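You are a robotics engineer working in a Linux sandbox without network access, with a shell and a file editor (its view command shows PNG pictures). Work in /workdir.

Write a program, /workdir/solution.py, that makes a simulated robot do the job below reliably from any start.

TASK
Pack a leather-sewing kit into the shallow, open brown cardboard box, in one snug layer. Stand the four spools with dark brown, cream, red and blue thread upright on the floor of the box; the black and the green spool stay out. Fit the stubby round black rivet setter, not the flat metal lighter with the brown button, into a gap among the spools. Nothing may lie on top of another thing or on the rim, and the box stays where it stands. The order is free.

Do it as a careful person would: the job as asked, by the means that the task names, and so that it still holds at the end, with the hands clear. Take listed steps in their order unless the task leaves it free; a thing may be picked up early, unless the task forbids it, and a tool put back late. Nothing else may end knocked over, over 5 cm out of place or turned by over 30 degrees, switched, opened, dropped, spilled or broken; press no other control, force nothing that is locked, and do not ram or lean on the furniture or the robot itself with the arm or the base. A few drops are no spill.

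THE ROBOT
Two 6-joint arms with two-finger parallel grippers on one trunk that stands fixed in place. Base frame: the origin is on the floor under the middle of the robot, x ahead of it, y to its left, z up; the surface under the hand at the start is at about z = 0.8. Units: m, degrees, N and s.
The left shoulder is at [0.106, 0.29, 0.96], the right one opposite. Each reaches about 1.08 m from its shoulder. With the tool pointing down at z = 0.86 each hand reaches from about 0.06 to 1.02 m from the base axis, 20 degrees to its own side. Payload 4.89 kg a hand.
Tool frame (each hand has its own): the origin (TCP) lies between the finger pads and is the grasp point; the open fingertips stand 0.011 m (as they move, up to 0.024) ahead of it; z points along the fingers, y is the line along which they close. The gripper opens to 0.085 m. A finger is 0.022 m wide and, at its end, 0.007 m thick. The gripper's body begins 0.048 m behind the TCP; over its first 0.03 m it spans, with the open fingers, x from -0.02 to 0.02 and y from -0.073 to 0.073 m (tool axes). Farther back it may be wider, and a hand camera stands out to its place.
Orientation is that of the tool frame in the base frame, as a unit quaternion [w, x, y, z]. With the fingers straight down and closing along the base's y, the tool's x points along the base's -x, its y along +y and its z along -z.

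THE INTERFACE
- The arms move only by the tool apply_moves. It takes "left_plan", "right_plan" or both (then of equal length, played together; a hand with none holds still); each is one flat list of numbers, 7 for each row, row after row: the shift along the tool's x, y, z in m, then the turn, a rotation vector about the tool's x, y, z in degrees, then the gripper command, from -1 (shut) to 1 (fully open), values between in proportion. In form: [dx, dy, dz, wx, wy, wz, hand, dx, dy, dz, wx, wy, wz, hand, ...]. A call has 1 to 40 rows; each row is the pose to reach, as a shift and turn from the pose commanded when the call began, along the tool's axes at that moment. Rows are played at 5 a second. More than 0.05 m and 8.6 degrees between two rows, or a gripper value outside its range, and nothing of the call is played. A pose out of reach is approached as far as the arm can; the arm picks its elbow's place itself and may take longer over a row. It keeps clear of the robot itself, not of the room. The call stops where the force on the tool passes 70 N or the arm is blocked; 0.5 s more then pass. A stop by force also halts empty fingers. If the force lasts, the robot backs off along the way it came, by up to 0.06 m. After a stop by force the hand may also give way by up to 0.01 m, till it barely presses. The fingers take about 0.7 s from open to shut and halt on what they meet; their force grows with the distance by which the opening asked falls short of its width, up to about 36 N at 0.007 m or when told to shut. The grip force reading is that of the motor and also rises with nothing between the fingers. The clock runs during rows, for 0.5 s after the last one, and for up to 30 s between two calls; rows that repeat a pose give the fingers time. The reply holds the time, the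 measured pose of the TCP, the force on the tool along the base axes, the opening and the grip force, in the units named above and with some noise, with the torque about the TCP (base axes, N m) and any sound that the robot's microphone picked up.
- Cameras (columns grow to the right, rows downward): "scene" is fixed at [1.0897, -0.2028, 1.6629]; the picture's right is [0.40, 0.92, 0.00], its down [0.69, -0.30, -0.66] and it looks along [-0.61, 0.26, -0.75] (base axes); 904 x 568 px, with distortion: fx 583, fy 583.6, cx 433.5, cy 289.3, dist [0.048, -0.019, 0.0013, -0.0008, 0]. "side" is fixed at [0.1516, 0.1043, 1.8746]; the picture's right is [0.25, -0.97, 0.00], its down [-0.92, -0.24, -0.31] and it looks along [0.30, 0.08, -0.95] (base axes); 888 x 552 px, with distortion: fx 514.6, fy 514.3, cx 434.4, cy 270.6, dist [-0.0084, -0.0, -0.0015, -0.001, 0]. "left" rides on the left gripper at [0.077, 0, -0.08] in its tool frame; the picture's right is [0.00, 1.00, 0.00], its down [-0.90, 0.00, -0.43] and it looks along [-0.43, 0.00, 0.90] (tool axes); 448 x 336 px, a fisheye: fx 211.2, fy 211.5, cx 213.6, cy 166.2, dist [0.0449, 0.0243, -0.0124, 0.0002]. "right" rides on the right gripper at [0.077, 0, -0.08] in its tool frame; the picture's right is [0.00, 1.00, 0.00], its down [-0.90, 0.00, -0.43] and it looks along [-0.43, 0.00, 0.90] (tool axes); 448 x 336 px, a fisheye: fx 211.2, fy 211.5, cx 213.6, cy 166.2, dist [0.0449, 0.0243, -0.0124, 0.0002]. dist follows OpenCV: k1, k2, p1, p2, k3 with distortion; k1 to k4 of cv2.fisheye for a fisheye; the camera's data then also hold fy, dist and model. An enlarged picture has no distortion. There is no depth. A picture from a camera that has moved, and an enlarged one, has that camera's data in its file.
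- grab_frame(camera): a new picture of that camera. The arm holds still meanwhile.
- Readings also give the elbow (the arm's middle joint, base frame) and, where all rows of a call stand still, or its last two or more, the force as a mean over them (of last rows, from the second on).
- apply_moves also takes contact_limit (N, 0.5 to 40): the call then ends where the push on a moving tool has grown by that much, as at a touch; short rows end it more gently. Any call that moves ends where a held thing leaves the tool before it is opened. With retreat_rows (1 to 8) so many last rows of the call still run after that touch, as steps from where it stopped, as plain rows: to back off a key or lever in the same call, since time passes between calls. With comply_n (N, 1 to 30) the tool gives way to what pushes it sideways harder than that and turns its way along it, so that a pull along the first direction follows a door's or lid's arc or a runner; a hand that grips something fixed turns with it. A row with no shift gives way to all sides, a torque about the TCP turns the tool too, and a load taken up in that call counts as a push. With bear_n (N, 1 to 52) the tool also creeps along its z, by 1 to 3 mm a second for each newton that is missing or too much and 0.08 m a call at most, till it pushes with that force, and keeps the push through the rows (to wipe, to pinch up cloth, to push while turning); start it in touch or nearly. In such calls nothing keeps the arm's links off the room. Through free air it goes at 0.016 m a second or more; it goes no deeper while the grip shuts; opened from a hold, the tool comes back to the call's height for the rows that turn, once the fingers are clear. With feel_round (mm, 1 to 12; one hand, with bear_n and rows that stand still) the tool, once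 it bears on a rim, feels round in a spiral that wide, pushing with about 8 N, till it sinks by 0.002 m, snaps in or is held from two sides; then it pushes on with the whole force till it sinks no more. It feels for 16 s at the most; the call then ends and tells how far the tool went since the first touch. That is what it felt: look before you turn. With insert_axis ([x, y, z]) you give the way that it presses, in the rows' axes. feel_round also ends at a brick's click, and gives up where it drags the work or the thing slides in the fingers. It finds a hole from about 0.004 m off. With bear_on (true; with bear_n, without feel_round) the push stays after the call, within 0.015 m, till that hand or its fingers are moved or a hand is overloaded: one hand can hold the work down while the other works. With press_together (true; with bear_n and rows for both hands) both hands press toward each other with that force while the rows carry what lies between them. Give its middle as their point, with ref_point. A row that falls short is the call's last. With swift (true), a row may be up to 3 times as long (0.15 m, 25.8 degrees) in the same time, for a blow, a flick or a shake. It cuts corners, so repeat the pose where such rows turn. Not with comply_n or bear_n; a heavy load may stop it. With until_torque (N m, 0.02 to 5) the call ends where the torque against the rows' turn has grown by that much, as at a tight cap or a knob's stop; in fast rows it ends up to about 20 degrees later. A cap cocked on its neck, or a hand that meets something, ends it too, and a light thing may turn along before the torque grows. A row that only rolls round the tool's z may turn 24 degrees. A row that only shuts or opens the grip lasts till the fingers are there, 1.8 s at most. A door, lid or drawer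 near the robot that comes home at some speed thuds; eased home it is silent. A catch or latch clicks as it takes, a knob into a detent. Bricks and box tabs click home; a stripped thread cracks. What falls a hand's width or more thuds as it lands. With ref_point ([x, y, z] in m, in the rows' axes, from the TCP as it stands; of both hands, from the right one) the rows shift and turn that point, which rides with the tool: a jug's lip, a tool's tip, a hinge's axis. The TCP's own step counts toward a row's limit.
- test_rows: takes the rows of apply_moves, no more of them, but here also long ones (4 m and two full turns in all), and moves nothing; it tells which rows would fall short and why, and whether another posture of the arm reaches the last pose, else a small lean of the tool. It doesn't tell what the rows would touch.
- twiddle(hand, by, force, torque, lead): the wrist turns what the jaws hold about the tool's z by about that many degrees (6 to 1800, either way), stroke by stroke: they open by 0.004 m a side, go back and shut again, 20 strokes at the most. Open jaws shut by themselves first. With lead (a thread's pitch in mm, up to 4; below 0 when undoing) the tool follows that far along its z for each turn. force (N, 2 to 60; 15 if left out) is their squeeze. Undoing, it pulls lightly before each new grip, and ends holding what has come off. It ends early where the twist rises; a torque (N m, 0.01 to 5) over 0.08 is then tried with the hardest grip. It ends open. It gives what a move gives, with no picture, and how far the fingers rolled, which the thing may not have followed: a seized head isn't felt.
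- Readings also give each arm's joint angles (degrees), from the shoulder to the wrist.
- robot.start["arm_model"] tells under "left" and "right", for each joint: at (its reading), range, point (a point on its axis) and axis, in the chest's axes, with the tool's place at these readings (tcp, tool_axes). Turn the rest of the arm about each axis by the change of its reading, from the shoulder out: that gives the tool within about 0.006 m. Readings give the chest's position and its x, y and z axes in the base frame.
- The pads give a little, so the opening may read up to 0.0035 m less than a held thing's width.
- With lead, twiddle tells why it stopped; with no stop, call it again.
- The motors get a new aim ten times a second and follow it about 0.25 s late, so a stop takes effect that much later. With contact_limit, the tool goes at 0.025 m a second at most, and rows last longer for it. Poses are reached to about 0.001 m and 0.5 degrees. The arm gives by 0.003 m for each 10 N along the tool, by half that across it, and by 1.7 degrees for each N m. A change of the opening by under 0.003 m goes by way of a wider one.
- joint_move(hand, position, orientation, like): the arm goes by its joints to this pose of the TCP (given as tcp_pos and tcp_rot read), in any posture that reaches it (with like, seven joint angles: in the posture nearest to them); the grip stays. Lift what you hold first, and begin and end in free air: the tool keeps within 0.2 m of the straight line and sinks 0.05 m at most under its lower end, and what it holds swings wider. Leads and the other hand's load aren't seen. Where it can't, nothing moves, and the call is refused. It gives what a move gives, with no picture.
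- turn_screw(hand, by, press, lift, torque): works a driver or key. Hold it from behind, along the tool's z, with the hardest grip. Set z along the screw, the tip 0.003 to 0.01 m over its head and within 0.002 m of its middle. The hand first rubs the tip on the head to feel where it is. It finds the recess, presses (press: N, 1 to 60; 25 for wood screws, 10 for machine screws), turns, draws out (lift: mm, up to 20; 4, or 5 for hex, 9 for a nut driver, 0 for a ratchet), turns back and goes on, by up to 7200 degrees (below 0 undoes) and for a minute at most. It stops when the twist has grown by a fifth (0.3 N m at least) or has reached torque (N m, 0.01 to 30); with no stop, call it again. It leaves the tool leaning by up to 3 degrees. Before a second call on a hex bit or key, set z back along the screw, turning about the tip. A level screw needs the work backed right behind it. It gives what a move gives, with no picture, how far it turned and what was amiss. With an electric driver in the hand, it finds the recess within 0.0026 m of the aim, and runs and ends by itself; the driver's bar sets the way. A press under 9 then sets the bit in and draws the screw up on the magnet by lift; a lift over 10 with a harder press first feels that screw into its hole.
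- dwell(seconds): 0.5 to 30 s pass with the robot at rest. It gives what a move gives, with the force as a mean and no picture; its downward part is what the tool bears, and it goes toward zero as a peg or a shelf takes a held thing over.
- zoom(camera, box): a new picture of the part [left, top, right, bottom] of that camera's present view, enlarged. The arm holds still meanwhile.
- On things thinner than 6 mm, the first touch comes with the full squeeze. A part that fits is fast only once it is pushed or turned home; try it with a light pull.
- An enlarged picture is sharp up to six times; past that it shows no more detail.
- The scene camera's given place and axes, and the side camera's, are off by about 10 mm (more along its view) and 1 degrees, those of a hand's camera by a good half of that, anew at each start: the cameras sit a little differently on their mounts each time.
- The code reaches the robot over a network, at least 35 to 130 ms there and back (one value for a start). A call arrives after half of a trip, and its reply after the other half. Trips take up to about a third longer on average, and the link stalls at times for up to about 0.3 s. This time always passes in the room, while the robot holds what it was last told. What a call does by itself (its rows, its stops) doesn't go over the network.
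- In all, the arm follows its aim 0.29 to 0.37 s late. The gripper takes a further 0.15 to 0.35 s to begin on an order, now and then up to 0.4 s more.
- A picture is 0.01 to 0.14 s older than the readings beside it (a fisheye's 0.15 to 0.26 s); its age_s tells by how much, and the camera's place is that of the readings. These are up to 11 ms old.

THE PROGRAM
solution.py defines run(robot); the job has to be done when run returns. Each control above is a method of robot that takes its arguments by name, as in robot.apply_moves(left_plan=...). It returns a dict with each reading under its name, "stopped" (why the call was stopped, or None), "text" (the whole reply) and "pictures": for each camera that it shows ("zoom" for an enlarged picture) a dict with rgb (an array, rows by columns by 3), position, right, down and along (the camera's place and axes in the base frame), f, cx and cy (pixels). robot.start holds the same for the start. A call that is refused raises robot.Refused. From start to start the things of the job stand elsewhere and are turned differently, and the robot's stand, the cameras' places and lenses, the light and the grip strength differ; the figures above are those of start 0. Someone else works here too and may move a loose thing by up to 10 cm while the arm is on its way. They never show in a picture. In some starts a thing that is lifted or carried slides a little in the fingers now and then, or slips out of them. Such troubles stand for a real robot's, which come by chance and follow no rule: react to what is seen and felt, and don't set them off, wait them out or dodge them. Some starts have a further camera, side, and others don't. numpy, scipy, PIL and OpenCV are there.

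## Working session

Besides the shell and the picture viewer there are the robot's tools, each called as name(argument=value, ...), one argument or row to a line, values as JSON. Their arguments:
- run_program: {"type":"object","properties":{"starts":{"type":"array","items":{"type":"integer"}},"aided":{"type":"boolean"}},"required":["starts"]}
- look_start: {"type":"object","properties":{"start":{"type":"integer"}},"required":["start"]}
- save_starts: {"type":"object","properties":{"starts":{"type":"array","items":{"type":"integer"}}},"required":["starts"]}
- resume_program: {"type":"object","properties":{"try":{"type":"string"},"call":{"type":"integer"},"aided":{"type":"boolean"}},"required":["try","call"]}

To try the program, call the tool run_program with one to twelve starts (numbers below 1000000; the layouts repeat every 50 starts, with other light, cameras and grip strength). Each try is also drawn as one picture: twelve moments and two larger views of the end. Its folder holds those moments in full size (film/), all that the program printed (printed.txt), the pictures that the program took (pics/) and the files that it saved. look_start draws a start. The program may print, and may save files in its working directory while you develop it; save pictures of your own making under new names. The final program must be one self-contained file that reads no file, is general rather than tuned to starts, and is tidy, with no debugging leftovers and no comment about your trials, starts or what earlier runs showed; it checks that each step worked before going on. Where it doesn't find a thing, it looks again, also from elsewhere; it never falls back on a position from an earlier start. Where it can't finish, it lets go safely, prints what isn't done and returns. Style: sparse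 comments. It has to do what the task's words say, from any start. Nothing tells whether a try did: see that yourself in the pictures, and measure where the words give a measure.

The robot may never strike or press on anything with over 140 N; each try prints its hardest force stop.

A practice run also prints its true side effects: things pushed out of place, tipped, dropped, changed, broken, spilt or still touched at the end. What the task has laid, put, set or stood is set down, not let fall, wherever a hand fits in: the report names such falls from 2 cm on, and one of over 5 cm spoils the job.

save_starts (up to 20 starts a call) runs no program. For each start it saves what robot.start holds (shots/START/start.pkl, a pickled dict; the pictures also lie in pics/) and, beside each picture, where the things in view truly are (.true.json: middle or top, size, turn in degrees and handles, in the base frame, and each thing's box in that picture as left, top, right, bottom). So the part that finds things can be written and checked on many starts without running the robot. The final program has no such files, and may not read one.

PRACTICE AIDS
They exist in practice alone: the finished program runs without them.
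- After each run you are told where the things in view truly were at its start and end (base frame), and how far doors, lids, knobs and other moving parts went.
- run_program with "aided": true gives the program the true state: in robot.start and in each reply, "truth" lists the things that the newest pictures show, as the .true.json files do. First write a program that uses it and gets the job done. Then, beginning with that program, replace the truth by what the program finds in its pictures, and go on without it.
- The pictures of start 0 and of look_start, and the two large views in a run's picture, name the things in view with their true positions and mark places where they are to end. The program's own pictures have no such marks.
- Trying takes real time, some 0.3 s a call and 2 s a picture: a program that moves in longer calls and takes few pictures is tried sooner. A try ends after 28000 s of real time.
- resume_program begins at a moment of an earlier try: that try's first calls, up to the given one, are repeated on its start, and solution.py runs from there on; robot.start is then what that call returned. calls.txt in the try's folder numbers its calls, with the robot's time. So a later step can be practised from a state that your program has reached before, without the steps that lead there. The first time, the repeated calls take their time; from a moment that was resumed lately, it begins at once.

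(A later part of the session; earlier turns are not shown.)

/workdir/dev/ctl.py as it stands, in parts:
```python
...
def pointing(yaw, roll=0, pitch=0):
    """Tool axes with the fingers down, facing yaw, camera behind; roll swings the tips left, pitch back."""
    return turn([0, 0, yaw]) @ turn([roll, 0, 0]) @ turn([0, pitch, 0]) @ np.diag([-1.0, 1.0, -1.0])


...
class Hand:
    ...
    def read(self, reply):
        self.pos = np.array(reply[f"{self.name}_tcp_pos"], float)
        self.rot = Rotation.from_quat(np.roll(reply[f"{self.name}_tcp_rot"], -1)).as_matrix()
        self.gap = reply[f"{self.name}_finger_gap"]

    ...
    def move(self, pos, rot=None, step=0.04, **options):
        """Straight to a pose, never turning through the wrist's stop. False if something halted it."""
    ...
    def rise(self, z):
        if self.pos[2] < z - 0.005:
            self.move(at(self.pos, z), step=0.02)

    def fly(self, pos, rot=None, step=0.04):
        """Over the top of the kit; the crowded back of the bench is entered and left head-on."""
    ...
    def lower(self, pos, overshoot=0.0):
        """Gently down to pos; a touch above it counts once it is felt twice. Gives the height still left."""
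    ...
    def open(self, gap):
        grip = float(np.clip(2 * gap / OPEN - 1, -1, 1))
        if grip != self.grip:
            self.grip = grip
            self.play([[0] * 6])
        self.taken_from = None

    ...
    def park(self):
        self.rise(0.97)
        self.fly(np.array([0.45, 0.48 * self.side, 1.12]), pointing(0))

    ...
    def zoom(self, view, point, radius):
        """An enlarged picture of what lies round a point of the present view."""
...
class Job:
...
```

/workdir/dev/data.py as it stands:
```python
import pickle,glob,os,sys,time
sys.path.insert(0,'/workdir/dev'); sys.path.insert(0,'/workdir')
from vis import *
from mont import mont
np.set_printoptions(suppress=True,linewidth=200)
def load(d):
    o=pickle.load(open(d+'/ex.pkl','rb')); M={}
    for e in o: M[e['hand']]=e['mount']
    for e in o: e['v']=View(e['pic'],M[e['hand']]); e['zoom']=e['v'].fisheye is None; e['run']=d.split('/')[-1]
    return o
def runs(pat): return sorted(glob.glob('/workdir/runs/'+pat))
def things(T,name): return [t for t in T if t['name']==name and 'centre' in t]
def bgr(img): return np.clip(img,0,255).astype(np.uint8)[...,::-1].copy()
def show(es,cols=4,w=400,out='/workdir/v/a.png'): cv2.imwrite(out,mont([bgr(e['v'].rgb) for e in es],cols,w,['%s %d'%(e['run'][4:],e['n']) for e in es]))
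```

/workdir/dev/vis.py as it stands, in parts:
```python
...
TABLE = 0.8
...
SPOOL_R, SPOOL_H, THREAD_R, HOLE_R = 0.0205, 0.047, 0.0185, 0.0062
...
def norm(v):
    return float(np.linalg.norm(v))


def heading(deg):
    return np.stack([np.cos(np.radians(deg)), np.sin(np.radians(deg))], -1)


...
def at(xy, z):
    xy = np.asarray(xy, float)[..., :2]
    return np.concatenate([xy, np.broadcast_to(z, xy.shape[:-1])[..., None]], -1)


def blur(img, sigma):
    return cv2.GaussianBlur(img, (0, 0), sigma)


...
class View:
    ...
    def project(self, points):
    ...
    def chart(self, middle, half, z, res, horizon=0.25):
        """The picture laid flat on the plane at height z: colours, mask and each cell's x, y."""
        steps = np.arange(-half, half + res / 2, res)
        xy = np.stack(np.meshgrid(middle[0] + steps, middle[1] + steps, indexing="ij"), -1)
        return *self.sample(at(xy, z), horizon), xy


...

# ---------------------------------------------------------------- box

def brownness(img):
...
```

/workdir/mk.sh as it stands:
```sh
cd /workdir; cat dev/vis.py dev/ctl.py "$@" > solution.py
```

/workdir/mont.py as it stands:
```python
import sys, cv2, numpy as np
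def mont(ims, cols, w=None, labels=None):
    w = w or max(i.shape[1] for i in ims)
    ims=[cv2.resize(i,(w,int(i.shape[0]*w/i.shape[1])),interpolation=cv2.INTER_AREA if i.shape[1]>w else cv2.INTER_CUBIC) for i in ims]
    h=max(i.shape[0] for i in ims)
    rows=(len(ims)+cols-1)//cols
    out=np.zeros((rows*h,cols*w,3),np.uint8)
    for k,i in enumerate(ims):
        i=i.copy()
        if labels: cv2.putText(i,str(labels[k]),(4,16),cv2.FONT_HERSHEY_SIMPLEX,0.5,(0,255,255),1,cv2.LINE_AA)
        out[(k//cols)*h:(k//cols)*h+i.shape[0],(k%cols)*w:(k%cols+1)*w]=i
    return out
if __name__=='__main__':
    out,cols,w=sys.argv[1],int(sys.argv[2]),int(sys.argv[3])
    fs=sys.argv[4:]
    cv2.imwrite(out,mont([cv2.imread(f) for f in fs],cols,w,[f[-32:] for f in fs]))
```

run_program(
  starts=[52,57,69,55,62,51],
  aided=true,
)

```text
start 52: the program ran to its end; ended at 349 s after 257 calls; force stops 0; side effects: none; picture: runs/014_start52/film.png
truly, at the start (base frame, m): thread spool middle [0.579, 0.244, 0.823], turned -150.0 degrees; gift box top [0.541, 0.043, 0.804], turned -80.0 degrees; thread spool middle [0.444, -0.077, 0.823], turned 77.0 degrees; thread spool middle [0.377, -0.437, 0.823], turned -46.0 degrees; thread spool middle [0.358, -0.351, 0.823], turned 21.0 degrees; rivet setter middle [0.855, 0.087, 0.81], turned -85.0 degrees; gift box middle [0.541, 0.043, 0.82], turned -80.0 degrees; clamp knob middle [0.76, 0.253, 0.88], turned to 0.0 degrees (shut -660.0, open 1800.0); moving jaw middle [0.809, 0.272, 0.935], slid to 0.0 (shut -0.006, open 0.015); wool dauber middle [0.702, -0.044, 0.807], turned 120.0 degrees; wool dauber middle [0.687, -0.093, 0.807], turned 112.0 degrees; sanding block middle [0.655, -0.22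, 0.815], turned -85.0 degrees; edge slicker middle [0.688, -0.37, 0.812], turned -8.0 degrees; unstitched key pouch middle [0.905, 0.297, 1.06], turned -87.0 degrees; mini lighter middle [0.869, 0.072, 0.806], turned -75.0 degrees; lighter button middle [0.884, 0.083, 0.806], slid to -0.0 (shut 0.0, open 0.003)
truly, at the end (base frame, m): thread spool middle [0.512, 0.004, 0.827], turned -150.0 degrees; gift box top [0.542, 0.045, 0.804], turned -80.0 degrees; thread spool middle [0.573, 0.086, 0.827], turned 77.0 degrees; thread spool middle [0.586, 0.017, 0.827], turned -47.0 degrees; thread spool middle [0.499, 0.072, 0.827], turned 22.0 degrees; rivet setter middle [0.545, 0.045, 0.814], turned 11.0 degrees; hard felt block middle [0.68, -0.54, 0.809], turned -70.0 degrees; edge slicker middle [0.688, -0.37, 0.812], turned -8.0 degrees; glue brush middle [0.63, 0.7, 0.805], turned -86.0 degrees; edge burnisher plug middle [0.805, -0.597, 0.9], turned 180.0 degrees; sanding block middle [0.655, -0.22, 0.815], turned -85.0 degrees
truly, parts that move: clamp knob turns from -660 (shut) to 1800 (open) degrees: 0 at the start, 0 to 0 on the way, 0 at the end; moving jaw slides from -6 (shut) to 15 (open) mm: 0 at the start, 0 to 0 on the way, 0 at the end; lighter button slides from 0 (shut) to 3 (open) mm: -0 at the start, -0 to -0 on the way, -0 at the end
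257 The kit is packed.
t 349.4 real 277

start 57: the program ran to its end; ended at 374 s after 258 calls; force stops 0; side effects: none; picture: runs/014_start57/film.png
truly, at the start (base frame, m): thread spool middle [0.514, 0.119, 0.823], turned 125.0 degrees; gift box top [0.43, -0.067, 0.804], turned -97.0 degrees; thread spool middle [0.498, 0.281, 0.823], turned 10.0 degrees; thread spool middle [0.471, -0.333, 0.823], turned 156.0 degrees; thread spool middle [0.616, -0.319, 0.823], turned -29.0 degrees; rivet setter middle [0.905, 0.087, 0.81], turned -85.0 degrees; edge slicker middle [0.738, -0.37, 0.812], turned -8.0 degrees; sanding block middle [0.705, -0.22, 0.815], turned -85.0 degrees; leather coaster middle [0.825, -0.3, 0.802], turned -30.0 degrees; wool dauber middle [0.737, -0.093, 0.807], turned 112.0 degrees; hard felt block middle [0.73, -0.54, 0.809], turned -70.0 degrees; leather coaster middle [0.92, -0.37, 0.802], turned -60.0 degrees; clamp knob middle [0.81, 0.253, 0.88], turned to 0.0 degrees (shut -660.0, open 1800.0); edge burnisher plug middle [0.855, -0.597, 0.9], turned 180.0 degrees; leather coaster middle [0.935, -0.26, 0.802], turned -90.0 degrees; wool dauber middle [0.752, -0.044, 0.807], turned 120.0 degrees
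truly, at the end (base frame, m): thread spool middle [0.46, -0.105, 0.827], turned 125.0 degrees; gift box top [0.429, -0.066, 0.804], turned -97.0 degrees; thread spool middle [0.471, -0.036, 0.827], turned 10.0 degrees; thread spool middle [0.396, -0.027, 0.827], turned 154.0 degrees; thread spool middle [0.386, -0.095, 0.827], turned -31.0 degrees; rivet setter middle [0.428, -0.066, 0.814], turned -7.0 degrees; hard felt block middle [0.73, -0.54, 0.809], turned -70.0 degrees; glue brush middle [0.68, 0.7, 0.805], turned -86.0 degrees; edge slicker middle [0.738, -0.37, 0.812], turned -8.0 degrees
truly, parts that move: clamp knob turns from -660 (shut) to 1800 (open) degrees: 0 at the start, 0 to 0 on the way, 0 at the end; moving jaw slides from -6 (shut) to 15 (open) mm: 0 at the start, 0 to 0 on the way, 0 at the end; lighter button slides from 0 (shut) to 3 (open) mm: -0 at the start, -0 to -0 on the way, -0 at the end
258 The kit is packed.
t 373.7 real 287

start 69: the program ran to its end; ended at 383 s after 282 calls; force stops 0; side effects: none; picture: runs/014_start69/film.png
truly, at the start (base frame, m): thread spool middle [0.547, -0.085, 0.823], turned 161.0 degrees; gift box top [0.553, -0.209, 0.804], turned 81.0 degrees; thread spool middle [0.483, 0.016, 0.823], turned 66.0 degrees; thread spool middle [0.594, -0.488, 0.823], turned -158.0 degrees; thread spool middle [0.496, -0.448, 0.823], turned -105.0 degrees; rivet setter middle [0.905, 0.037, 0.81], turned -85.0 degrees; wool dauber middle [0.752, -0.094, 0.807], turned 120.0 degrees; clamp knob middle [0.81, 0.203, 0.88], turned to 0.0 degrees (shut -660.0, open 1800.0); wool dauber middle [0.737, -0.143, 0.807], turned 112.0 degrees; moving jaw middle [0.859, 0.223,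 0.935], slid to 0.0 (shut -0.006, open 0.015); gift box middle [0.553, -0.209, 0.82], turned 81.0 degrees; edge slicker middle [0.738, -0.42, 0.812], turned -8.0 degrees; sanding block middle [0.705, -0.27, 0.815], turned -85.0 degrees; hard felt block middle [0.73, -0.59, 0.809], turned -70.0 degrees; mini lighter middle [0.919, 0.023, 0.806], turned -75.0 degrees; unstitched key pouch middle [0.955, 0.247, 1.06], turned -87.0 degrees
truly, at the end (base frame, m): thread spool middle [0.581, -0.248, 0.827], turned 156.0 degrees; gift box top [0.552, -0.207, 0.804], turned 81.0 degrees; thread spool middle [0.51, -0.234, 0.827], turned 65.0 degrees; thread spool middle [0.521, -0.166, 0.827], turned -160.0 degrees; thread spool middle [0.593, -0.178, 0.827], turned -124.0 degrees; rivet setter middle [0.552, -0.206, 0.814], turned -9.0 degrees; glue brush middle [0.68, 0.65, 0.805], turned -86.0 degrees; gift box middle [0.552, -0.207, 0.82], turned 81.0 degrees; edge slicker middle [0.738, -0.42, 0.812], turned -8.0 degrees; hard felt block middle [0.73, -0.59, 0.809], turned -70.0 degrees; sanding block middle [0.705, -0.27, 0.815], turned -85.0 degrees
truly, parts that move: clamp knob turns from -660 (shut) to 1800 (open) degrees: 0 at the start, 0 to 0 on the way, 0 at the end; moving jaw slides from -6 (shut) to 15 (open) mm: 0 at the start, 0 to 0 on the way, 0 at the end; lighter button slides from 0 (shut) to 3 (open) mm: -0 at the start, -0 to -0 on the way, -0 at the end
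101 Trying again: it slipped out of the fingers.
282 The kit is packed.
t 382.6 real 302

start 55: the program ran to its end; ended at 343 s after 238 calls; force stops 0; side effects: none; picture: runs/014_start55/film.png
truly, at the start (base frame, m): thread spool middle [0.411, 0.398, 0.823], turned -134.0 degrees; gift box top [0.46, 0.017, 0.804], turned 157.0 degrees; thread spool middle [0.393, 0.235, 0.823], turned -79.0 degrees; thread spool middle [0.302, -0.083, 0.823], turned 30.0 degrees; thread spool middle [0.353, -0.162, 0.823], turned 47.0 degrees; rivet setter middle [0.805, 0.087, 0.81], turned -85.0 degrees; moving jaw middle [0.759, 0.273, 0.935], slid to 0.0 (shut -0.006, open 0.015); unstitched key pouch middle [0.855, 0.297, 1.06], turned -87.0 degrees; clamp knob middle [0.71, 0.253, 0.88], turned to 0.0 degrees (shut -660.0, open 1800.0); gift box middle [0.46, 0.017, 0.82], turned 157.0 degrees; waxed thread middle [0.897, 0.307, 0.928]; wool dauber middle [0.637, -0.093, 0.807], turned 112.0 degrees; wool dauber middle [0.652, -0.044, 0.807], turned 120.0 degrees; sanding block middle [0.605, -0.22, 0.815], turned -85.0 degrees; granite slab middle [0.869, 0.331, 0.815], turned -89.0 degrees; door key middle [0.726, 0.634, 0.802], turned -10.0 degrees
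truly, at the end (base frame, m): thread spool middle [0.414, -0.004, 0.827], turned -133.0 degrees; gift box top [0.461, 0.017, 0.804], turned 157.0 degrees; thread spool middle [0.478, -0.032, 0.827], turned -79.0 degrees; thread spool middle [0.506, 0.038, 0.827], turned 30.0 degrees; thread spool middle [0.444, 0.065, 0.827], turned 46.0 degrees; rivet setter middle [0.46, 0.019, 0.814], turned -113.0 degrees; hard felt block middle [0.63, -0.54, 0.809], turned -70.0 degrees; edge slicker middle [0.638, -0.37, 0.812], turned -8.0 degrees; edge burnisher plug middle [0.755, -0.597, 0.9], turned -180.0 degrees; glue brush middle [0.58, 0.7, 0.805], turned -86.0 degrees; moving jaw middle [0.759, 0.273, 0.935], slid to 0.0 (shut -0.006, open 0.015); clamp knob middle [0.71, 0.253, 0.88], turned to 0.0 degrees (shut -660.0, open 1800.0); sanding block middle [0.605, -0.22, 0.815], turned -85.0 degrees; door key middle [0.726, 0.634, 0.802], turned -10.0 degrees
truly, parts that move: moving jaw slides from -6 (shut) to 15 (open) mm: 0 at the start, 0 to 0 on the way, 0 at the end; clamp knob turns from -660 (shut) to 1800 (open) degrees: 0 at the start, 0 to 0 on the way, 0 at the end; lighter button slides from 0 (shut) to 3 (open) mm: -0 at the start, -0 to -0 on the way, -0 at the end
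238 The kit is packed.
t 342.7 real 271

start 62: the program ran to its end; ended at 345 s after 239 calls; force stops 0; side effects: none; picture: runs/014_start62/film.png
truly, at the start (base frame, m): thread spool middle [0.582, 0.498, 0.823], turned -38.0 degrees; gift box top [0.454, 0.132, 0.804], turned 179.0 degrees; thread spool middle [0.443, 0.432, 0.823], turned -153.0 degrees; thread spool middle [0.568, -0.11, 0.823], turned -147.0 degrees; thread spool middle [0.486, -0.157, 0.823], turned -93.0 degrees; rivet setter middle [0.905, 0.087, 0.81], turned -85.0 degrees; wool dauber middle [0.737, -0.093, 0.807], turned 112.0 degrees; wool dauber middle [0.752, -0.044, 0.807], turned 120.0 degrees; sanding block middle [0.705, -0.22, 0.815], turned -85.0 degrees; gift box middle [0.454, 0.132, 0.82], turned 179.0 degrees; glue brush middle [0.68, 0.7, 0.805], turned -86.0 degrees; clamp knob middle [0.81, 0.253, 0.88], turned to 0.0 degrees (shut -660.0, open 1800.0); moving jaw middle [0.859, 0.272, 0.935], slid to 0.0 (shut -0.006, open 0.015); edge slicker middle [0.738, -0.37, 0.812], turned -8.0 degrees; leather panel middle [0.875, -0.13, 0.801], turned -98.0 degrees; door key middle [0.826, 0.634, 0.802], turned -10.0 degrees
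truly, at the end (base frame, m): thread spool middle [0.42, 0.095, 0.827], turned -38.0 degrees; gift box top [0.454, 0.132, 0.804], turned 179.0 degrees; thread spool middle [0.488, 0.095, 0.827], turned -154.0 degrees; thread spool middle [0.42, 0.169, 0.827], turned -147.0 degrees; thread spool middle [0.489, 0.169, 0.827], turned -93.0 degrees; rivet setter middle [0.454, 0.132, 0.814], turned -91.0 degrees; hard felt block middle [0.73, -0.54, 0.809], turned -70.0 degrees; edge slicker middle [0.738, -0.37, 0.812], turned -8.0 degrees; glue brush middle [0.68, 0.7, 0.805], turned -86.0 degrees
truly, parts that move: clamp knob turns from -660 (shut) to 1800 (open) degrees: 0 at the start, 0 to 0 on the way, 0 at the end; moving jaw slides from -6 (shut) to 15 (open) mm: 0 at the start, 0 to 0 on the way, 0 at the end; lighter button slides from 0 (shut) to 3 (open) mm: -0 at the start, -0 to -0 on the way, -0 at the end; orange pouch flap turns from 0 (shut) to 165 (open) degrees: -0 at the start, -0 to -0 on the way, -0 at the end
239 The kit is packed.
t 345.3 real 271

start 51: the program ran to its end; ended at 331 s after 234 calls; force stops 0; side effects: none; picture: runs/014_start51/film.png
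truly, at the start (base frame, m): thread spool middle [0.432, 0.253, 0.823], turned 95.0 degrees; gift box top [0.562, 0.117, 0.804], turned 165.0 degrees; thread spool middle [0.372, 0.016, 0.823], turned -171.0 degrees; thread spool middle [0.357, -0.276, 0.823], turned -108.0 degrees; thread spool middle [0.526, -0.394, 0.823], turned 101.0 degrees; rivet setter middle [0.855, 0.087, 0.81], turned -85.0 degrees; clamp knob middle [0.76, 0.253, 0.88], turned to 0.0 degrees (shut -660.0, open 1800.0); moving jaw middle [0.809, 0.272, 0.935], slid to 0.0 (shut -0.006, open 0.015); edge slicker middle [0.688, -0.37, 0.812], turned -8.0 degrees; sanding block middle [0.655, -0.22, 0.815], turned -85.0 degrees; leather coaster middle [0.775, -0.3, 0.802], turned -30.0 degrees; unstitched key pouch middle [0.905, 0.297, 1.06], turned -87.0 degrees; gift box middle [0.562, 0.117, 0.82], turned 165.0 degrees; leather coaster middle [0.87, -0.37, 0.802], turned -60.0 degrees; hard felt block middle [0.68, -0.54, 0.809], turned -70.0 degrees; leather coaster middle [0.885, -0.26, 0.802], turned -90.0 degrees
truly, at the end (base frame, m): thread spool middle [0.587, 0.074, 0.827], turned 96.0 degrees; gift box top [0.562, 0.117, 0.804], turned 165.0 degrees; thread spool middle [0.518, 0.091, 0.827], turned -170.0 degrees; thread spool middle [0.604, 0.145, 0.827], turned 71.0 degrees; thread spool middle [0.536, 0.162, 0.827], turned 99.0 degrees; rivet setter middle [0.559, 0.12, 0.814], turned -105.0 degrees; hard felt block middle [0.68, -0.54, 0.809], turned -70.0 degrees; edge slicker middle [0.688, -0.37, 0.812], turned -8.0 degrees; glue brush middle [0.63, 0.7, 0.805], turned -86.0 degrees; edge burnisher plug middle [0.805, -0.597, 0.9], turned 180.0 degrees; sanding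 block middle [0.655, -0.22, 0.815], turned -85.0 degrees
truly, parts that move: clamp knob turns from -660 (shut) to 1800 (open) degrees: 0 at the start, 0 to 0 on the way, 0 at the end; moving jaw slides from -6 (shut) to 15 (open) mm: 0 at the start, 0 to 0 on the way, 0 at the end; lighter button slides from 0 (shut) to 3 (open) mm: -0 at the start, -0 to -0 on the way, -0 at the end
234 The kit is packed.
t 330.7 real 266
```

```bash
cd /workdir/dev && python tc.py '014*'; grep -B7 -A3 '>>> Try' ../runs/014_start69/log.txt | cut -c1-260; grep -B7 -A3 '>>> Try' ../runs/010_start12/log.txt | cut -c1-260; cd ..; for d in runs/013* runs/014*; do echo "$d: $(grep -E 'grasp<fetch_spool|rise<fetch_spool|fly<carry<fetch_spool' $d/log.txt | sed -E 's/.*gap ([0-9.]+) F [^]]*\] *(thread\[[^]]*\])?.*/\2/; s/thread//' | awk -F'[ ,\\[\\]]+' '{printf "%s ", $4}') | $(grep -E 'carry<fetch_setter \[' $d/log.txt | tail -1| sed -E 's/.*gap ([0-9.]+).*(rivet \[[^]]*\] tilt[0-9]+).*/\1 \2/')"; done
```

```text
start51 l 49 est [-8.2 -2.4  9.   4.6  6.5  9.1] diff [-0.8  0.9  0.2  2.3  3.  -2.2] err [1.  1.1 0.8]
start51 r 29 est [-2.2 -0.5  1.7 -2.7 -6.5 -5.1] diff [-1.  -0.1  0.6 -1.7  2.  -1. ] err [1.3 1.3 0.8]
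start52 l 37 est [10.9  0.6 12.1 -4.7  0.7  4.4] diff [-0.4 -0.2  0.  -0.1  0.7  0.9] err [0.4 0.6 0.3]
start52 r 39 est [ 3.3  0.5  5.9 -9.1 -5.4  1. ] diff [ 0.2 -0.5 -0.7 -0.2 -1.5 -0.3] err [0.9 1.1 0.5]
start55 l 49 est [-0.9  2.8 -1.5  4.5  3.7 -0. ] diff [-0.9 -0.1 -0.1  0.8  2.1  0.1] err [0.8 0.8 0.5]
start55 r 24 est [  2.2   3.    7.6   1.3 -11.2  -3.9] diff [-0.8 -1.4  0.1 -3.2  0.9 -0.4] err [1.  1.  0.6]
start57 l 50 est [ -1.4   5.4 -14.   -4.1   5.   -7.7] diff [-0.9  0.2 -0.9 -0.7  1.4  0.5] err [0.8 0.4 0.5]
start57 r 25 est [ -6.8  -0.4 -10.4  -0.2   4.3   2.4] diff [ 0.2  0.3  0.1 -1.  -0.3 -1.4] err [1.1 1.2 0.7]
start62 l 49 est [ -2.1   1.2 -12.6  -1.7  13.   -4.1] diff [-0.2 -0.4 -0.3 -1.9  0.9 -0.1] err [0.4 0.8 0.4]
start62 r 24 est [ 0.5 -7.1 -0.8  0.8 -2.4  9.5] diff [ 0.1 -0.3 -0.8 -1.4  0.8 -2.7] err [0.8 0.8 0.6]
start69 l 28 est [  0.6   0.9  -6.4   3.9   5.  -10.5] diff [-1.8 -0.3 -0.7 -0.9  3.4  2.1] err [1.1 1.1 0.5]
start69 r 44 est [ -1.4   4.3  -4.2  12.2   0.8 -13. ] diff [-0.6  0.2 -0.6 -1.2 -0.5  1.8] err [1.3 1.4 0.9]
95 135.4 r settle<fetch_spool [0.4954, -0.4462, 0.8801] gap 0.0649 F [0.4, 0.3, -0.1]  thread[-2, -1, 57] tilt0 
96 136.3 r settle<fetch_spool [0.4947, -0.4476, 0.88] gap 0.0649 F [0.5, 0.5, 0.6]  thread[-1, 1, 57] tilt0 
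97 137.3 r settle<fetch_spool [0.4959, -0.4473, 0.8799] gap 0.0649 F [0.9, 0.6, -0.6]  thread[0, 0, 57] tilt0 
98 139.7 r lower<fetch_spool [0.495, -0.4463, 0.8411] gap 0.0649 F [-0.9, -0.2, -0.3]  thread[-2, 0, 18] tilt0 
99 141.9 r open<grasp<fetch_spool [0.4952, -0.4463, 0.8411] gap 0.0407 F [0.7, 0.0, -0.2]  thread[-2, 0, 17] tilt0 
100 143.5 r rise<fetch_spool [0.4943, -0.4458, 0.9165] gap 0.0001 F [-0.4, 0.9, 0.6]  
101 144.2 r fly<carry<fetch_spool [0.4949, -0.4447, 0.9163] gap 0.0001 F [0.1, -0.1, -0.2]  stopped in row 1 (right hand): the held thing left the tool; the commanded pose is now the
>>> Trying again: it slipped out of the fingers.
102 145.6 r open<release<put_back [0.4946, -0.4457, 0.9165] gap 0.0099 F [0.8, -0.5, 0.2]  
103 147.5 r open<inspect [0.4946, -0.4457, 0.9165] gap 0.0851 F [0.4, -0.1, -0.8]  
104 149.5 r fly<look_from<find_box<inspect [0.5766, -0.2424, 0.9694] gap 0.0851 F [0.7, -0.4, -0.3]  
148 215.4 zoom zoom<next_spool<fetch_spool
149 217.0 l settle<fetch_spool [0.5829, 0.5004, 0.8834] gap 0.065 F [0.1, 0.0, -0.5]  
150 217.9 l settle<fetch_spool [0.5819, 0.4981, 0.8846] gap 0.065 F [-0.1, 1.2, 1.3]  
151 220.5 l lower<fetch_spool [0.5821, 0.4982, 0.8405] gap 0.065 F [-0.6, 0.0, 0.0]  thread[0, 0, 17] tilt0 
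152 222.6 l open<grasp<fetch_spool [0.5819, 0.4979, 0.8406] gap 0.0409 F [0.1, -0.4, 0.1]  thread[0, 0, 17] tilt0 
153 224.2 l rise<fetch_spool [0.5809, 0.4989, 0.9156] gap 0.0409 F [0.0, 0.4, -0.9]  thread[0, 0, 18] tilt0 
154 226.8 l fly<carry<fetch_spool [0.4961, 0.2668, 0.9138] gap 0.0 F [1.0, 0.8, -0.6]  stopped in row 11 (left hand): the held thing left the tool; the commanded pose is now the
>>> Trying again: it slipped out of the fingers.
155 228.2 l open<release<put_back [0.4963, 0.2671, 0.9147] gap 0.0101 F [-0.3, -1.2, 0.2]  
156 229.9 l open<inspect [0.4963, 0.2672, 0.9147] gap 0.0854 F [-0.1, -0.6, -1.4]  
157 231.6 l fly<look_from<find_box<inspect [0.488, 0.0985, 0.9688] gap 0.0854 F [-0.2, 0.2, -1.3]  
runs/013_start50: 17 17 17 18 18 18 18 18 19 17 18 18  | 0.0441 rivet [1, 0, 21] tilt98
runs/013_start52: 17 18 18 17 18 17 16 16 17  | 
runs/013_start53: 18 18 18 17 18 17 18 18 18 16 17 17  | 0.0444 rivet [1, 0, 21] tilt98
runs/013_start54: 16 17 17 18 19 19 17 18 18 16 16 16 16  | 0.0442 rivet [0, 0, 21] tilt98
runs/013_start55: 18 18 18 16 17 17 17 18 17 17 17 17  | 0.0444 rivet [0, 0, 21] tilt97
runs/013_start56: 17 18 18 17 18 17 17 17 17 16 17 16  | 0.0446 rivet [1, 0, 21] tilt98
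runs/013_start57:  | 
runs/013_start59: 17 18 17 18 19 19 17 17 17 18 19 19  | 0.0445 rivet [2, 0, 21] tilt98
runs/013_start62: 18 18 18 18 18 18 19 19 18 17 17 17  | 0.0446 rivet [0, -1, 22] tilt98
runs/013_start64: 16 17 17 16 17 18 19 18 18 18 17 18 18  | 0.0444 rivet [2, 0, 21] tilt98
runs/013_start66: 17 17 17 17 17 17 16 17 16 19 18 18  | 0.0448 rivet [0, 0, 21] tilt98
runs/013_start69: 18 18 18 18 18 18  | 
runs/014_start51: 17 18 18 18 18 18 18 16 17 17 18 18 19  | 0.0447 rivet [0, 0, 21] tilt98
runs/014_start52: 18 18 18 18 18 19 18 19 18 18 17 17  | 0.0444 rivet [-1, 0, 21] tilt98
runs/014_start55: 17 18 18 16 17 16 17 18 18 17 18 17  | 0.0442 rivet [1, 0, 21] tilt99
runs/014_start57: 17 18 17 17 17 17 18 18 19 18 19 18  | 0.0444 rivet [0, 0, 21] tilt99
runs/014_start62: 17 17 18 16 16 16 17 18 18 18 18 18  | 0.0444 rivet [0, 0, 21] tilt98
runs/014_start69: 17 17 17 17   17 17 17 17 18 18 18 19 18  | 0.044 rivet [1, 0, 22] tilt96
```

```bash
cd /workdir; for d in runs/009* runs/010* runs/013* runs/014*; do echo -n "${d:11}: $(grep -E 'grasp<fetch_spool' $d/log.txt | sed -E 's/^[0-9]+ [0-9.]+ (.).*gap 0.0([0-9]+) F.*/\1\2/' | tr '\n' ' ')|"; done; echo; grep -A8 'rise<fetch_spool' runs/009_start2/log.txt | head -9 | cut -c1-200
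```

```text
art1: r407 r388 l38 l38 |art2: r38 r404 r397 l378 |art10: r381 r381 l407 l409 |art11: r408 r384 l387 l403 |art12: r406 r408 l394 l409 l381 |art13: l4 l388 l396 l407 |art14: r397 l39 l409 161 224.1 l open<grasp<fetch_spool [0.3648, 0.4725, 0.841] gap 0.0 F [0.0, 0.6, -0.3]   l497 l396 |art15: r411 r392 l408 l411 |art16: r384 r41 l408 l409 |art17: r38 r406 l399 l386 |art18: r408 r408 l403 l407 |art5: r403 r386 l403 l382 |art8: r385 r405 l406 l406 |art9: r408 r402 l001 l499 l382 l379 |art50: r4 l391 l406 l399 |art52: r379 r404 r398 |art53: r403 r409 l402 l397 |art54: r395 r406 l407 l384 |art55: r409 r388 l406 l379 |art56: r398 r407 l397 l411 |art57: |art59: r405 r403 l41 l381 |art62: r407 r407 l396 l409 |art64: r394 l389 l407 l402 |art66: r408 r409 l407 l408 |art69: r398 r408 |art51: r408 r388 l381 l38 |art52: r378 r402 r396 l38 |art55: r409 r389 l402 l382 |art57: r382 r385 l407 l387 |art62: r405 r407 l396 l404 |art69: r401 r407 r393 r393 l398 |
43 77.5 r rise<fetch_spool [0.4438, -0.0807, 0.917] gap 0.038 F [0.7, 0.3, -0.2]  thread[2, 0, 17] tilt0 
44 79.4 r fly<carry<fetch_spool [0.5531, 0.0608, 0.9155] gap 0.038 F [0.4, -0.3, -0.2]  thread[2, 0, 22] tilt0 
45 80.3 r settle<carry<fetch_spool [0.5525, 0.058, 0.9137] gap 0.038 F [0.2, 1.5, 0.1]  thread[2, 0, 22] tilt0 
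46 81.2 r settle<carry<fetch_spool [0.5516, 0.0573, 0.9147] gap 0.038 F [0.6, 0.2, -0.8]  thread[2, 0, 22] tilt0 
47 82.0 r settle<carry<fetch_spool [0.5515, 0.0594, 0.9145] gap 0.038 F [0.2, 0.2, -0.4]  thread[2, 0, 22] tilt0 
48 82.0 grab_frame look<carry<fetch_spool
49 82.0 zoom zoom<carry<fetch_spool
50 85.9 r lower<fetch_spool [0.5518, 0.0596, 0.8496] gap 0.038 F [0.7, 0.4, 1.7]  thread[2, 0, 22] tilt0 stopped in row 15 (right hand): the force on the tool changed by as much as was asked; the
51 86.8 r lower<fetch_spool [0.5511, 0.059, 0.8524] gap 0.038 F [0.7, -0.3, -0.4]  thread[2, 0, 22] tilt0 
```

```bash
cd /workdir && cat > dev/ex8.py <<'E'

def run(robot):
    job=Job(robot)
    for h in job.hands: h.park()
    h=job.hands[0]; h.open(0.04); xy=np.array([0.52,0.52])
    for p in (-45,-38,-30,-22,35,42,48,55,62):
        yaw=0 if p>0 else 180
        h.fly(at(xy,0.92),pointing(yaw+30,pitch=p))
        h.move(at(xy,0.88)); left=h.lower(at(xy,0.80))
        print(p,round(h.pos[2]-0.8,4),'tip only',round(0.0223*np.cos(np.radians(p))+0.011*abs(np.sin(np.radians(p))),4))
        if p in(-30,48):
            c=robot.grab_frame(camera='scene')['pictures']['scene']
            d=h.pos-h.rot[:,2]*0.07-c['position']; u=c['cx']+c['f']*(d@c['right'])/(d@c['along']); v=c['cy']+c['f']*(d@c['down'])/(d@c['along'])
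            robot.zoom(camera='scene',box=[int(u-85),int(v-85),int(u+85),int(v+85)])
        h.rise(0.92)
E
sh mk.sh dev/ex8.py
```

```text
(no output)
```

run_program(
  starts=[69],
  aided=true,
)

```text
start 69: the program crashed; ended at 54 s after 39 calls; force stops 0; side effects: none; picture: runs/015_start69/film.png
truly, at the start (base frame, m): thread spool middle [0.547, -0.085, 0.823], turned 161.0 degrees; gift box top [0.553, -0.209, 0.804], turned 81.0 degrees; thread spool middle [0.483, 0.016, 0.823], turned 66.0 degrees; thread spool middle [0.594, -0.488, 0.823], turned -158.0 degrees; thread spool middle [0.496, -0.448, 0.823], turned -105.0 degrees; rivet setter middle [0.905, 0.037, 0.81], turned -85.0 degrees; wool dauber middle [0.752, -0.094, 0.807], turned 120.0 degrees; clamp knob middle [0.81, 0.203, 0.88], turned to 0.0 degrees (shut -660.0, open 1800.0); wool dauber middle [0.737, -0.143, 0.807], turned 112.0 degrees; moving jaw middle [0.859, 0.223, 0.935], slid to 0.0 (shut -0.006, open 0.015); gift box middle [0.553, -0.209, 0.82], turned 81.0 degrees; edge slicker middle [0.738, -0.42, 0.812], turned -8.0 degrees; sanding block middle [0.705, -0.27, 0.815], turned -85.0 degrees; hard felt block middle [0.73, -0.59, 0.809], turned -70.0 degrees; mini lighter middle [0.919, 0.023, 0.806], turned -75.0 degrees; unstitched key pouch middle [0.955, 0.247, 1.06], turned -87.0 degrees
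truly, at the end (base frame, m): thread spool middle [0.547, -0.085, 0.823], turned 161.0 degrees; gift box top [0.553, -0.209, 0.804], turned 81.0 degrees; thread spool middle [0.483, 0.016, 0.823], turned 66.0 degrees; thread spool middle [0.594, -0.488, 0.823], turned -158.0 degrees; thread spool middle [0.496, -0.448, 0.823], turned -105.0 degrees; rivet setter middle [0.905, 0.037, 0.81], turned -85.0 degrees; glue brush middle [0.68, 0.65, 0.805], turned -86.0 degrees; door key middle [0.826, 0.584, 0.802], turned -10.0 degrees; magnetic key pouch middle [0.815, 0.67, 0.804], turned -84.0 degrees; bone folder middle [0.71, 0.811, 0.803], turned -82.0 degrees; orange pouch flap middle [0.851, 0.674, 0.808], turned to -0.0 degrees (shut 0.0, open 165.0); clamp knob middle [0.81, 0.203, 0.88], turned to 0.0 degrees (shut -660.0, open 1800.0); gift box middle [0.553, -0.209, 0.82], turned 81.0 degrees; edge slicker middle [0.738, -0.42, 0.812], turned -8.0 degrees; hard felt block middle [0.73, -0.59, 0.809], turned -70.0 degrees; sanding block middle [0.705, -0.27, 0.815], turned -85.0 degrees
truly, parts that move: clamp knob turns from -660 (shut) to 1800 (open) degrees: 0 at the start, 0 to 0 on the way, 0 at the end; moving jaw slides from -6 (shut) to 15 (open) mm: 0 at the start, 0 to 0 on the way, 0 at the end; orange pouch flap turns from 0 (shut) to 165 (open) degrees: -0 at the start, -0 to -0 on the way, -0 at the end
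-45 0.0248 tip only 0.0235
-38 0.0253 tip only 0.0243
-30 0.0259 tip only 0.0248
Traceback (most recent call last):
  File "solution.py", line 825, in run
    robot.zoom(camera='scene',box=[int(u-85),int(v-85),int(u+85),int(v+85)])
    ~~~~~~~~~~^^^^^^^^^^^^^^^^^^^^^^^^^^^^^^^^^^^^^^^^^^^^^^^^^^^^^^^^^^^^^^
Refused: 960 is not a number from 0 to 904
```

```bash
cd /workdir && python - <<'E'
s=open('dev/ex8.py').read()
s=s.replace("(-45,-38,-30,-22,35,42,48,55,62)","(-62,-55,-48,40,48,55,62,70)").replace("p in(-30,48)","p in(-48,48)").replace("[0.52,0.52]","[0.5,0.33]").replace("yaw+30","yaw+10")
open('dev/ex8.py','w').write(s)
E
sh mk.sh dev/ex8.py
```

```text
(no output)
```

run_program(
  starts=[69],
  aided=true,
)

```text
start 69: the program ran to its end; ended at 104 s after 63 calls; force stops 0; side effects: none; picture: runs/016_start69/film.png
truly, at the start (base frame, m): thread spool middle [0.547, -0.085, 0.823], turned 161.0 degrees; gift box top [0.553, -0.209, 0.804], turned 81.0 degrees; thread spool middle [0.483, 0.016, 0.823], turned 66.0 degrees; thread spool middle [0.594, -0.488, 0.823], turned -158.0 degrees; thread spool middle [0.496, -0.448, 0.823], turned -105.0 degrees; rivet setter middle [0.905, 0.037, 0.81], turned -85.0 degrees; wool dauber middle [0.752, -0.094, 0.807], turned 120.0 degrees; clamp knob middle [0.81, 0.203, 0.88], turned to 0.0 degrees (shut -660.0, open 1800.0); wool dauber middle [0.737, -0.143, 0.807], turned 112.0 degrees; moving jaw middle [0.859, 0.223, 0.935], slid to 0.0 (shut -0.006, open 0.015); gift box middle [0.553, -0.209, 0.82], turned 81.0 degrees; edge slicker middle [0.738, -0.42, 0.812], turned -8.0 degrees; sanding block middle [0.705, -0.27, 0.815], turned -85.0 degrees; hard felt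 block middle [0.73, -0.59, 0.809], turned -70.0 degrees; mini lighter middle [0.919, 0.023, 0.806], turned -75.0 degrees; unstitched key pouch middle [0.955, 0.247, 1.06], turned -87.0 degrees
truly, at the end (base frame, m): thread spool middle [0.547, -0.085, 0.823], turned 161.0 degrees; gift box top [0.553, -0.209, 0.804], turned 81.0 degrees; thread spool middle [0.483, 0.016, 0.823], turned 66.0 degrees; thread spool middle [0.594, -0.488, 0.823], turned -158.0 degrees; thread spool middle [0.496, -0.448, 0.823], turned -105.0 degrees; rivet setter middle [0.905, 0.037, 0.81], turned -85.0 degrees; clamp knob middle [0.81, 0.203, 0.88], turned to 0.0 degrees (shut -660.0, open 1800.0); moving jaw middle [0.859, 0.223, 0.935], slid to 0.0 (shut -0.006, open 0.015); glue brush middle [0.68, 0.65, 0.805], turned -86.0 degrees; door key middle [0.826, 0.584, 0.802], turned -10.0 degrees; gift box middle [0.553, -0.209, 0.82], turned 81.0 degrees; edge slicker middle [0.738, -0.42, 0.812], turned -8.0 degrees; hard felt block middle [0.73, -0.59, 0.809], turned -70.0 degrees; sanding block middle [0.705, -0.27, 0.815], turned -85.0 degrees
truly, parts that move: clamp knob turns from -660 (shut) to 1800 (open) degrees: 0 at the start, 0 to 0 on the way, 0 at the end; moving jaw slides from -6 (shut) to 15 (open) mm: 0 at the start, 0 to 0 on the way, 0 at the end
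-62 0.0354 tip only 0.0202
-55 0.0237 tip only 0.0218
-48 0.0241 tip only 0.0231
40 0.0243 tip only 0.0242
48 0.0234 tip only 0.0231
55 0.0219 tip only 0.0218
62 0.0202 tip only 0.0202
70 0.021 tip only 0.018
```

```bash
cd /workdir && python - <<'E'
s=open('dev/vis.py').read()
new='''def spool_edges(poses, eye):
    """For poses (x, y, z, heading, tilt): points on a spool's edges, their directions and which are in sight."""
    tilt = np.radians(poses[:, 4])
    axis = at(heading(poses[:, 3]) * np.sin(tilt)[:, None], np.cos(tilt))
    along = np.sum((eye - poses[:, :3]) * axis, 1, keepdims=True)
    up = eye - poses[:, :3] - along * axis
    up /= np.linalg.norm(up, axis=1, keepdims=True)
    basis = np.stack([up, np.cross(axis, up), axis * np.where(along < 0, -1, 1)], 1)
    end, front = SPOOL_H / 2, np.linspace(-70, 70, 9)
    arcs = [(SPOOL_R, end, front), (SPOOL_R, end - 0.003, front), (SPOOL_R, -end, front),
            (THREAD_R, 0.003 - end, front), (SPOOL_R, end, front + 180), (HOLE_R, end, np.arange(0, 360, 45))]
    lines = [at(np.tile(THREAD_R * heading(side), (10, 1)), np.linspace(-0.017, 0.014, 10)) for side in (-85, 85)]
    points = np.concatenate(lines + [at(r * heading(angles), h) for r, h, angles in arcs])
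    directions = np.concatenate([np.tile([0, 0, 1], (20, 1))] + [at(heading(angles + 90), 0) for *_, angles in arcs])
    in_sight = (np.arange(len(points)) < 56) | (np.abs(along) > end + 0.03)
    return poses[:, None, :3] + points @ basis, directions @ basis, in_sight


def edge_scorer(view, middle, half, res, slack):
    """A function that tells how well spools in given poses match the edges of a view."""
    z = TABLE + SPOOL_R
    img, seen, xy = view.chart(middle, half, z, res)
    slope = np.gradient(blur(np.log(img + 20), 0.0006 / res), res, axis=(0, 1))
    slope = slope[0] + 1j * slope[1]
    field = (slope ** 2).sum(-1) / ((np.abs(slope) ** 2).sum(-1) + 1000) * seen
    field = blur(field.real, slack / res) + 1j * blur(field.imag, slack / res)

    def score(poses):
        points, directions, in_sight = spool_edges(poses, view.pos)
        rays = points - view.pos
        rays /= rays[..., 2:]
        cells = np.rint((view.pos[:2] + rays[..., :2] * (z - view.pos[2]) - xy[0, 0]) / res).astype(int)
        run = (directions - rays * directions[..., 2:]) @ [1, 1j, 0]
        match = -(field[tuple(np.clip(cells, 0, len(xy) - 1).T)].T * np.conj(run) / run).real
        return (match * in_sight).sum(1) / in_sight.sum(1)

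    return score


def pose_grid(middle, half, step, stances):
    steps = np.arange(-half, half + step / 2, step)
    for z, tilt in stances:
        for yaw in np.arange(0, 180 if tilt == 90 else 360, 15 if tilt == 90 else 30):
            yield np.stack(np.meshgrid(middle[0] + steps, middle[1] + steps, z, yaw, tilt), -1).reshape(-1, 5)


def spool_guesses(view, middle, half, stances, count):
    """The poses, well apart, at which a spool in one of the stances (height, tilt) fits a view best."""
    score = edge_scorer(view, middle, half + 0.06, 0.001, 0.0012)
    scored = np.concatenate([np.c_[poses, score(poses)] for poses in pose_grid(middle, half, 0.004, stances)])
    guesses = []
    for _ in range(count):
        guesses.append(scored[scored[:, 5].argmax()].copy())
        scored[np.hypot(*(scored[:, :2] - guesses[-1][:2]).T) < 0.012, 5] = -1
    return [(guess[5], guess[:5]) for guess in guesses]


def fit_spool(view, pose):
    """The spool pose near a guess that matches a view best, and how well."""
    rng = np.random.default_rng(0)
    for slack in (0.0015, 0.0007, 0.0003):
        score = edge_scorer(view, pose, 0.07, 0.0005, slack)
        spread = np.diag((slack * np.array([2, 2, 8, 6000, 9000])) ** 2)
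        for _ in range(8):
            poses = rng.multivariate_normal(pose, spread, 300)
            best = poses[np.argsort(-score(poses))[:30]]
            spread = 0.7 * (best - pose).T @ (best - pose) / len(best) + 0.3 * spread
            pose = best.mean(0)
    return score(pose[None])[0], pose


# ---------------------------------------------------------------- box
'''
s=s.replace("# ---------------------------------------------------------------- box\n",new)
open('dev/vis.py','w').write(s)
E
cd dev; cat > tl.py <<'E'
from data import *
LY=[(0.819,90)]; TI=[(0.823,90),(0.84,60),(0.85,35)]
def draw(v,pose,img,col):
    p,d,s=spool_edges(pose[None],v.pos); k=img.shape[1]/v.rgb.shape[1]
    for u in v.project(p[0][s[0]]): cv2.circle(img,tuple(((u+0.5)*k-0.5).round().astype(int).tolist()),1,col,-1)
ims=[];lab=[]
for d in sum((runs(p) for p in sys.argv[1:]),[]):
    o=load(d)
    for k,e in enumerate(o):
        if not(e['zoom'] and e['tag'].startswith('zoom<_drop')): continue
        v=e['v']; odd=[t for t in things(e['truth'],'thread spool') if t['tilt']>3]
        t=min(odd,key=lambda t:norm(v.project(t['centre'])-np.array(v.rgb.shape[1::-1])/2)); c=np.array(t['centre'])
        t0=time.time()
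        G=spool_guesses(v,c+[0.01,-0.008,0],0.025,TI,3)
        F=sorted((fit_spool(v,g) for _,g in G),key=lambda f:-f[0])
        print(e['run'][4:],e['n'],c,t['yaw'],t['tilt'],'fits',[round(f[0],2) for f in F],np.round((F[0][1][:3]-c)*1000,1),np.round(F[0][1][3:]),'%.1fs'%(time.time()-t0))
        img=bgr(v.rgb); draw(v,F[0][1],img,(0,255,0)); ims.append(img); lab.append(e['n'])
        for w in (o[k-1],o[k-2]):
            if w['zoom']: continue
            w=w['v']; t0=time.time(); G=spool_guesses(w,w.pos[:2],0.2,LY,8)
            print('      wide z %.2f off %.2f'%(w.pos[2],norm(w.pos[:2]-c[:2])),' '.join('%.2f%s'%(s,'*' if any(norm(g[:2]-q['centre'][:2])<0.025 for q in odd) else 'u' if any(norm(g[:2]-q['centre'][:2])<0.035 for q in things(e['truth'],'thread spool')) else '') for s,g in G),'%.1fs'%(time.time()-t0))
cv2.imwrite('/workdir/v/a.png',mont(ims[:8],4,380,lab))
E
python tl.py '011*'
```

```text
start53 139 [0.384 0.011 0.852] 139.0 46 fits [np.float64(0.85), np.float64(0.56), np.float64(0.51)] [-0.1 -0.8 -2.5] [254.  44.] 1.2s
      wide z 1.05 off 0.02 0.40u 0.35* 0.34u 0.33u 0.32u 0.30u 0.28* 0.28 3.1s
      wide z 1.14 off 0.06 0.39u 0.37u 0.33u 0.33* 0.33 0.32 0.31 0.30 2.9s
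start57 125 [0.409 0.033 0.819] -65.0 90 fits [np.float64(0.89), np.float64(0.89), np.float64(0.56)] [  2.    0.8 -11.5] [26. 87.] 1.0s
      wide z 1.07 off 0.02 0.47u 0.45* 0.43u 0.38 0.37 0.34* 0.32 0.32* 2.2s
      wide z 1.16 off 0.12 0.46* 0.41u 0.39u 0.37 0.36 0.34 0.33 0.33 2.3s
start58 107 [ 0.476 -0.168  0.819] 92.0 90 fits [np.float64(0.95), np.float64(0.94), np.float64(0.52)] [ 0.5  0.4 -0. ] [181.  91.] 1.0s
      wide z 1.04 off 0.01 0.66* 0.44u 0.39u 0.37 0.37 0.35 0.35 0.34 2.3s
      wide z 1.13 off 0.12 0.59* 0.41u 0.36 0.35u 0.34 0.33u 0.33 0.33 2.2s
start58 131 [ 0.476 -0.168  0.819] 92.0 90 fits [np.float64(0.96), np.float64(0.95), np.float64(0.56)] [ 1.1 -2.  -2. ] [ 1. 89.] 1.0s
      wide z 1.05 off 0.01 0.61* 0.41 0.40 0.35 0.33 0.32 0.32u 0.32* 2.3s
      wide z 1.14 off 0.13 0.60* 0.41u 0.39u 0.36 0.35u 0.34 0.33 0.31 2.8s
start59 52 [ 0.328 -0.156  0.819] -112.0 90 fits [np.float64(0.88), np.float64(0.53), np.float64(0.48)] [0.1 0.5 1.8] [159.  88.] 1.0s
      wide z 1.05 off 0.02 0.56* 0.41* 0.36 0.35 0.35 0.32 0.31* 0.31 2.7s
      wide z 1.14 off 0.12 0.49* 0.42* 0.41 0.39 0.33 0.32 0.31 0.31 2.6s
start59 76 [ 0.328 -0.156  0.819] -112.0 90 fits [np.float64(0.9), np.float64(0.9), np.float64(0.64)] [0.5 0.9 2.8] [158.  89.] 1.0s
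      wide z 1.05 off 0.02 0.64* 0.60* 0.37* 0.32* 0.32 0.32* 0.31 0.29* 2.5s
      wide z 1.14 off 0.15 0.49* 0.45* 0.39 0.37 0.36* 0.34 0.34 0.33 2.5s
start59 79 [ 0.465 -0.288  0.819] 168.0 90 fits [np.float64(0.93), np.float64(0.91), np.float64(0.66)] [1.2 0.9 0.8] [78. 90.] 1.0s
      wide z 1.05 off 0.02 0.72* 0.51* 0.44* 0.41* 0.37* 0.33* 0.32 0.31 2.6s
start59 103 [ 0.328 -0.156  0.819] -112.0 90 fits [np.float64(0.9), np.float64(0.9), np.float64(0.9)] [-0.   0.3  2.1] [159.  89.] 1.0s
      wide z 1.05 off 0.01 0.60* 0.58* 0.39* 0.33* 0.31* 0.31* 0.30* 0.30 2.5s
      wide z 1.14 off 0.14 0.64* 0.50* 0.43* 0.43 0.41 0.40 0.40u 0.39* 2.4s
start59 106 [ 0.465 -0.288  0.819] 168.0 90 fits [np.float64(0.92), np.float64(0.92), np.float64(0.91)] [ 0.6  0.5 -0.1] [78. 91.] 1.0s
      wide z 1.05 off 0.01 0.64* 0.46* 0.35 0.30* 0.29* 0.29 0.26 0.25 2.5s
start59 128 [ 0.328 -0.156  0.819] -112.0 90 fits [np.float64(0.91), np.float64(0.91), np.float64(0.58)] [0.3 0.  1.8] [159.  90.] 1.0s
      wide z 1.05 off 0.01 0.72* 0.60* 0.39* 0.34* 0.32* 0.31 0.31 0.30* 2.2s
      wide z 1.14 off 0.15 0.67* 0.47* 0.45* 0.42* 0.42u 0.36* 0.36 0.36* 2.4s
start59 131 [ 0.465 -0.288  0.819] 168.0 90 fits [np.float64(0.93), np.float64(0.93), np.float64(0.93)] [0.7 0.6 1.1] [78. 90.] 0.9s
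      wide z 1.05 off 0.01 0.65* 0.50* 0.48* 0.36* 0.33* 0.32* 0.32 0.31 2.3s
```

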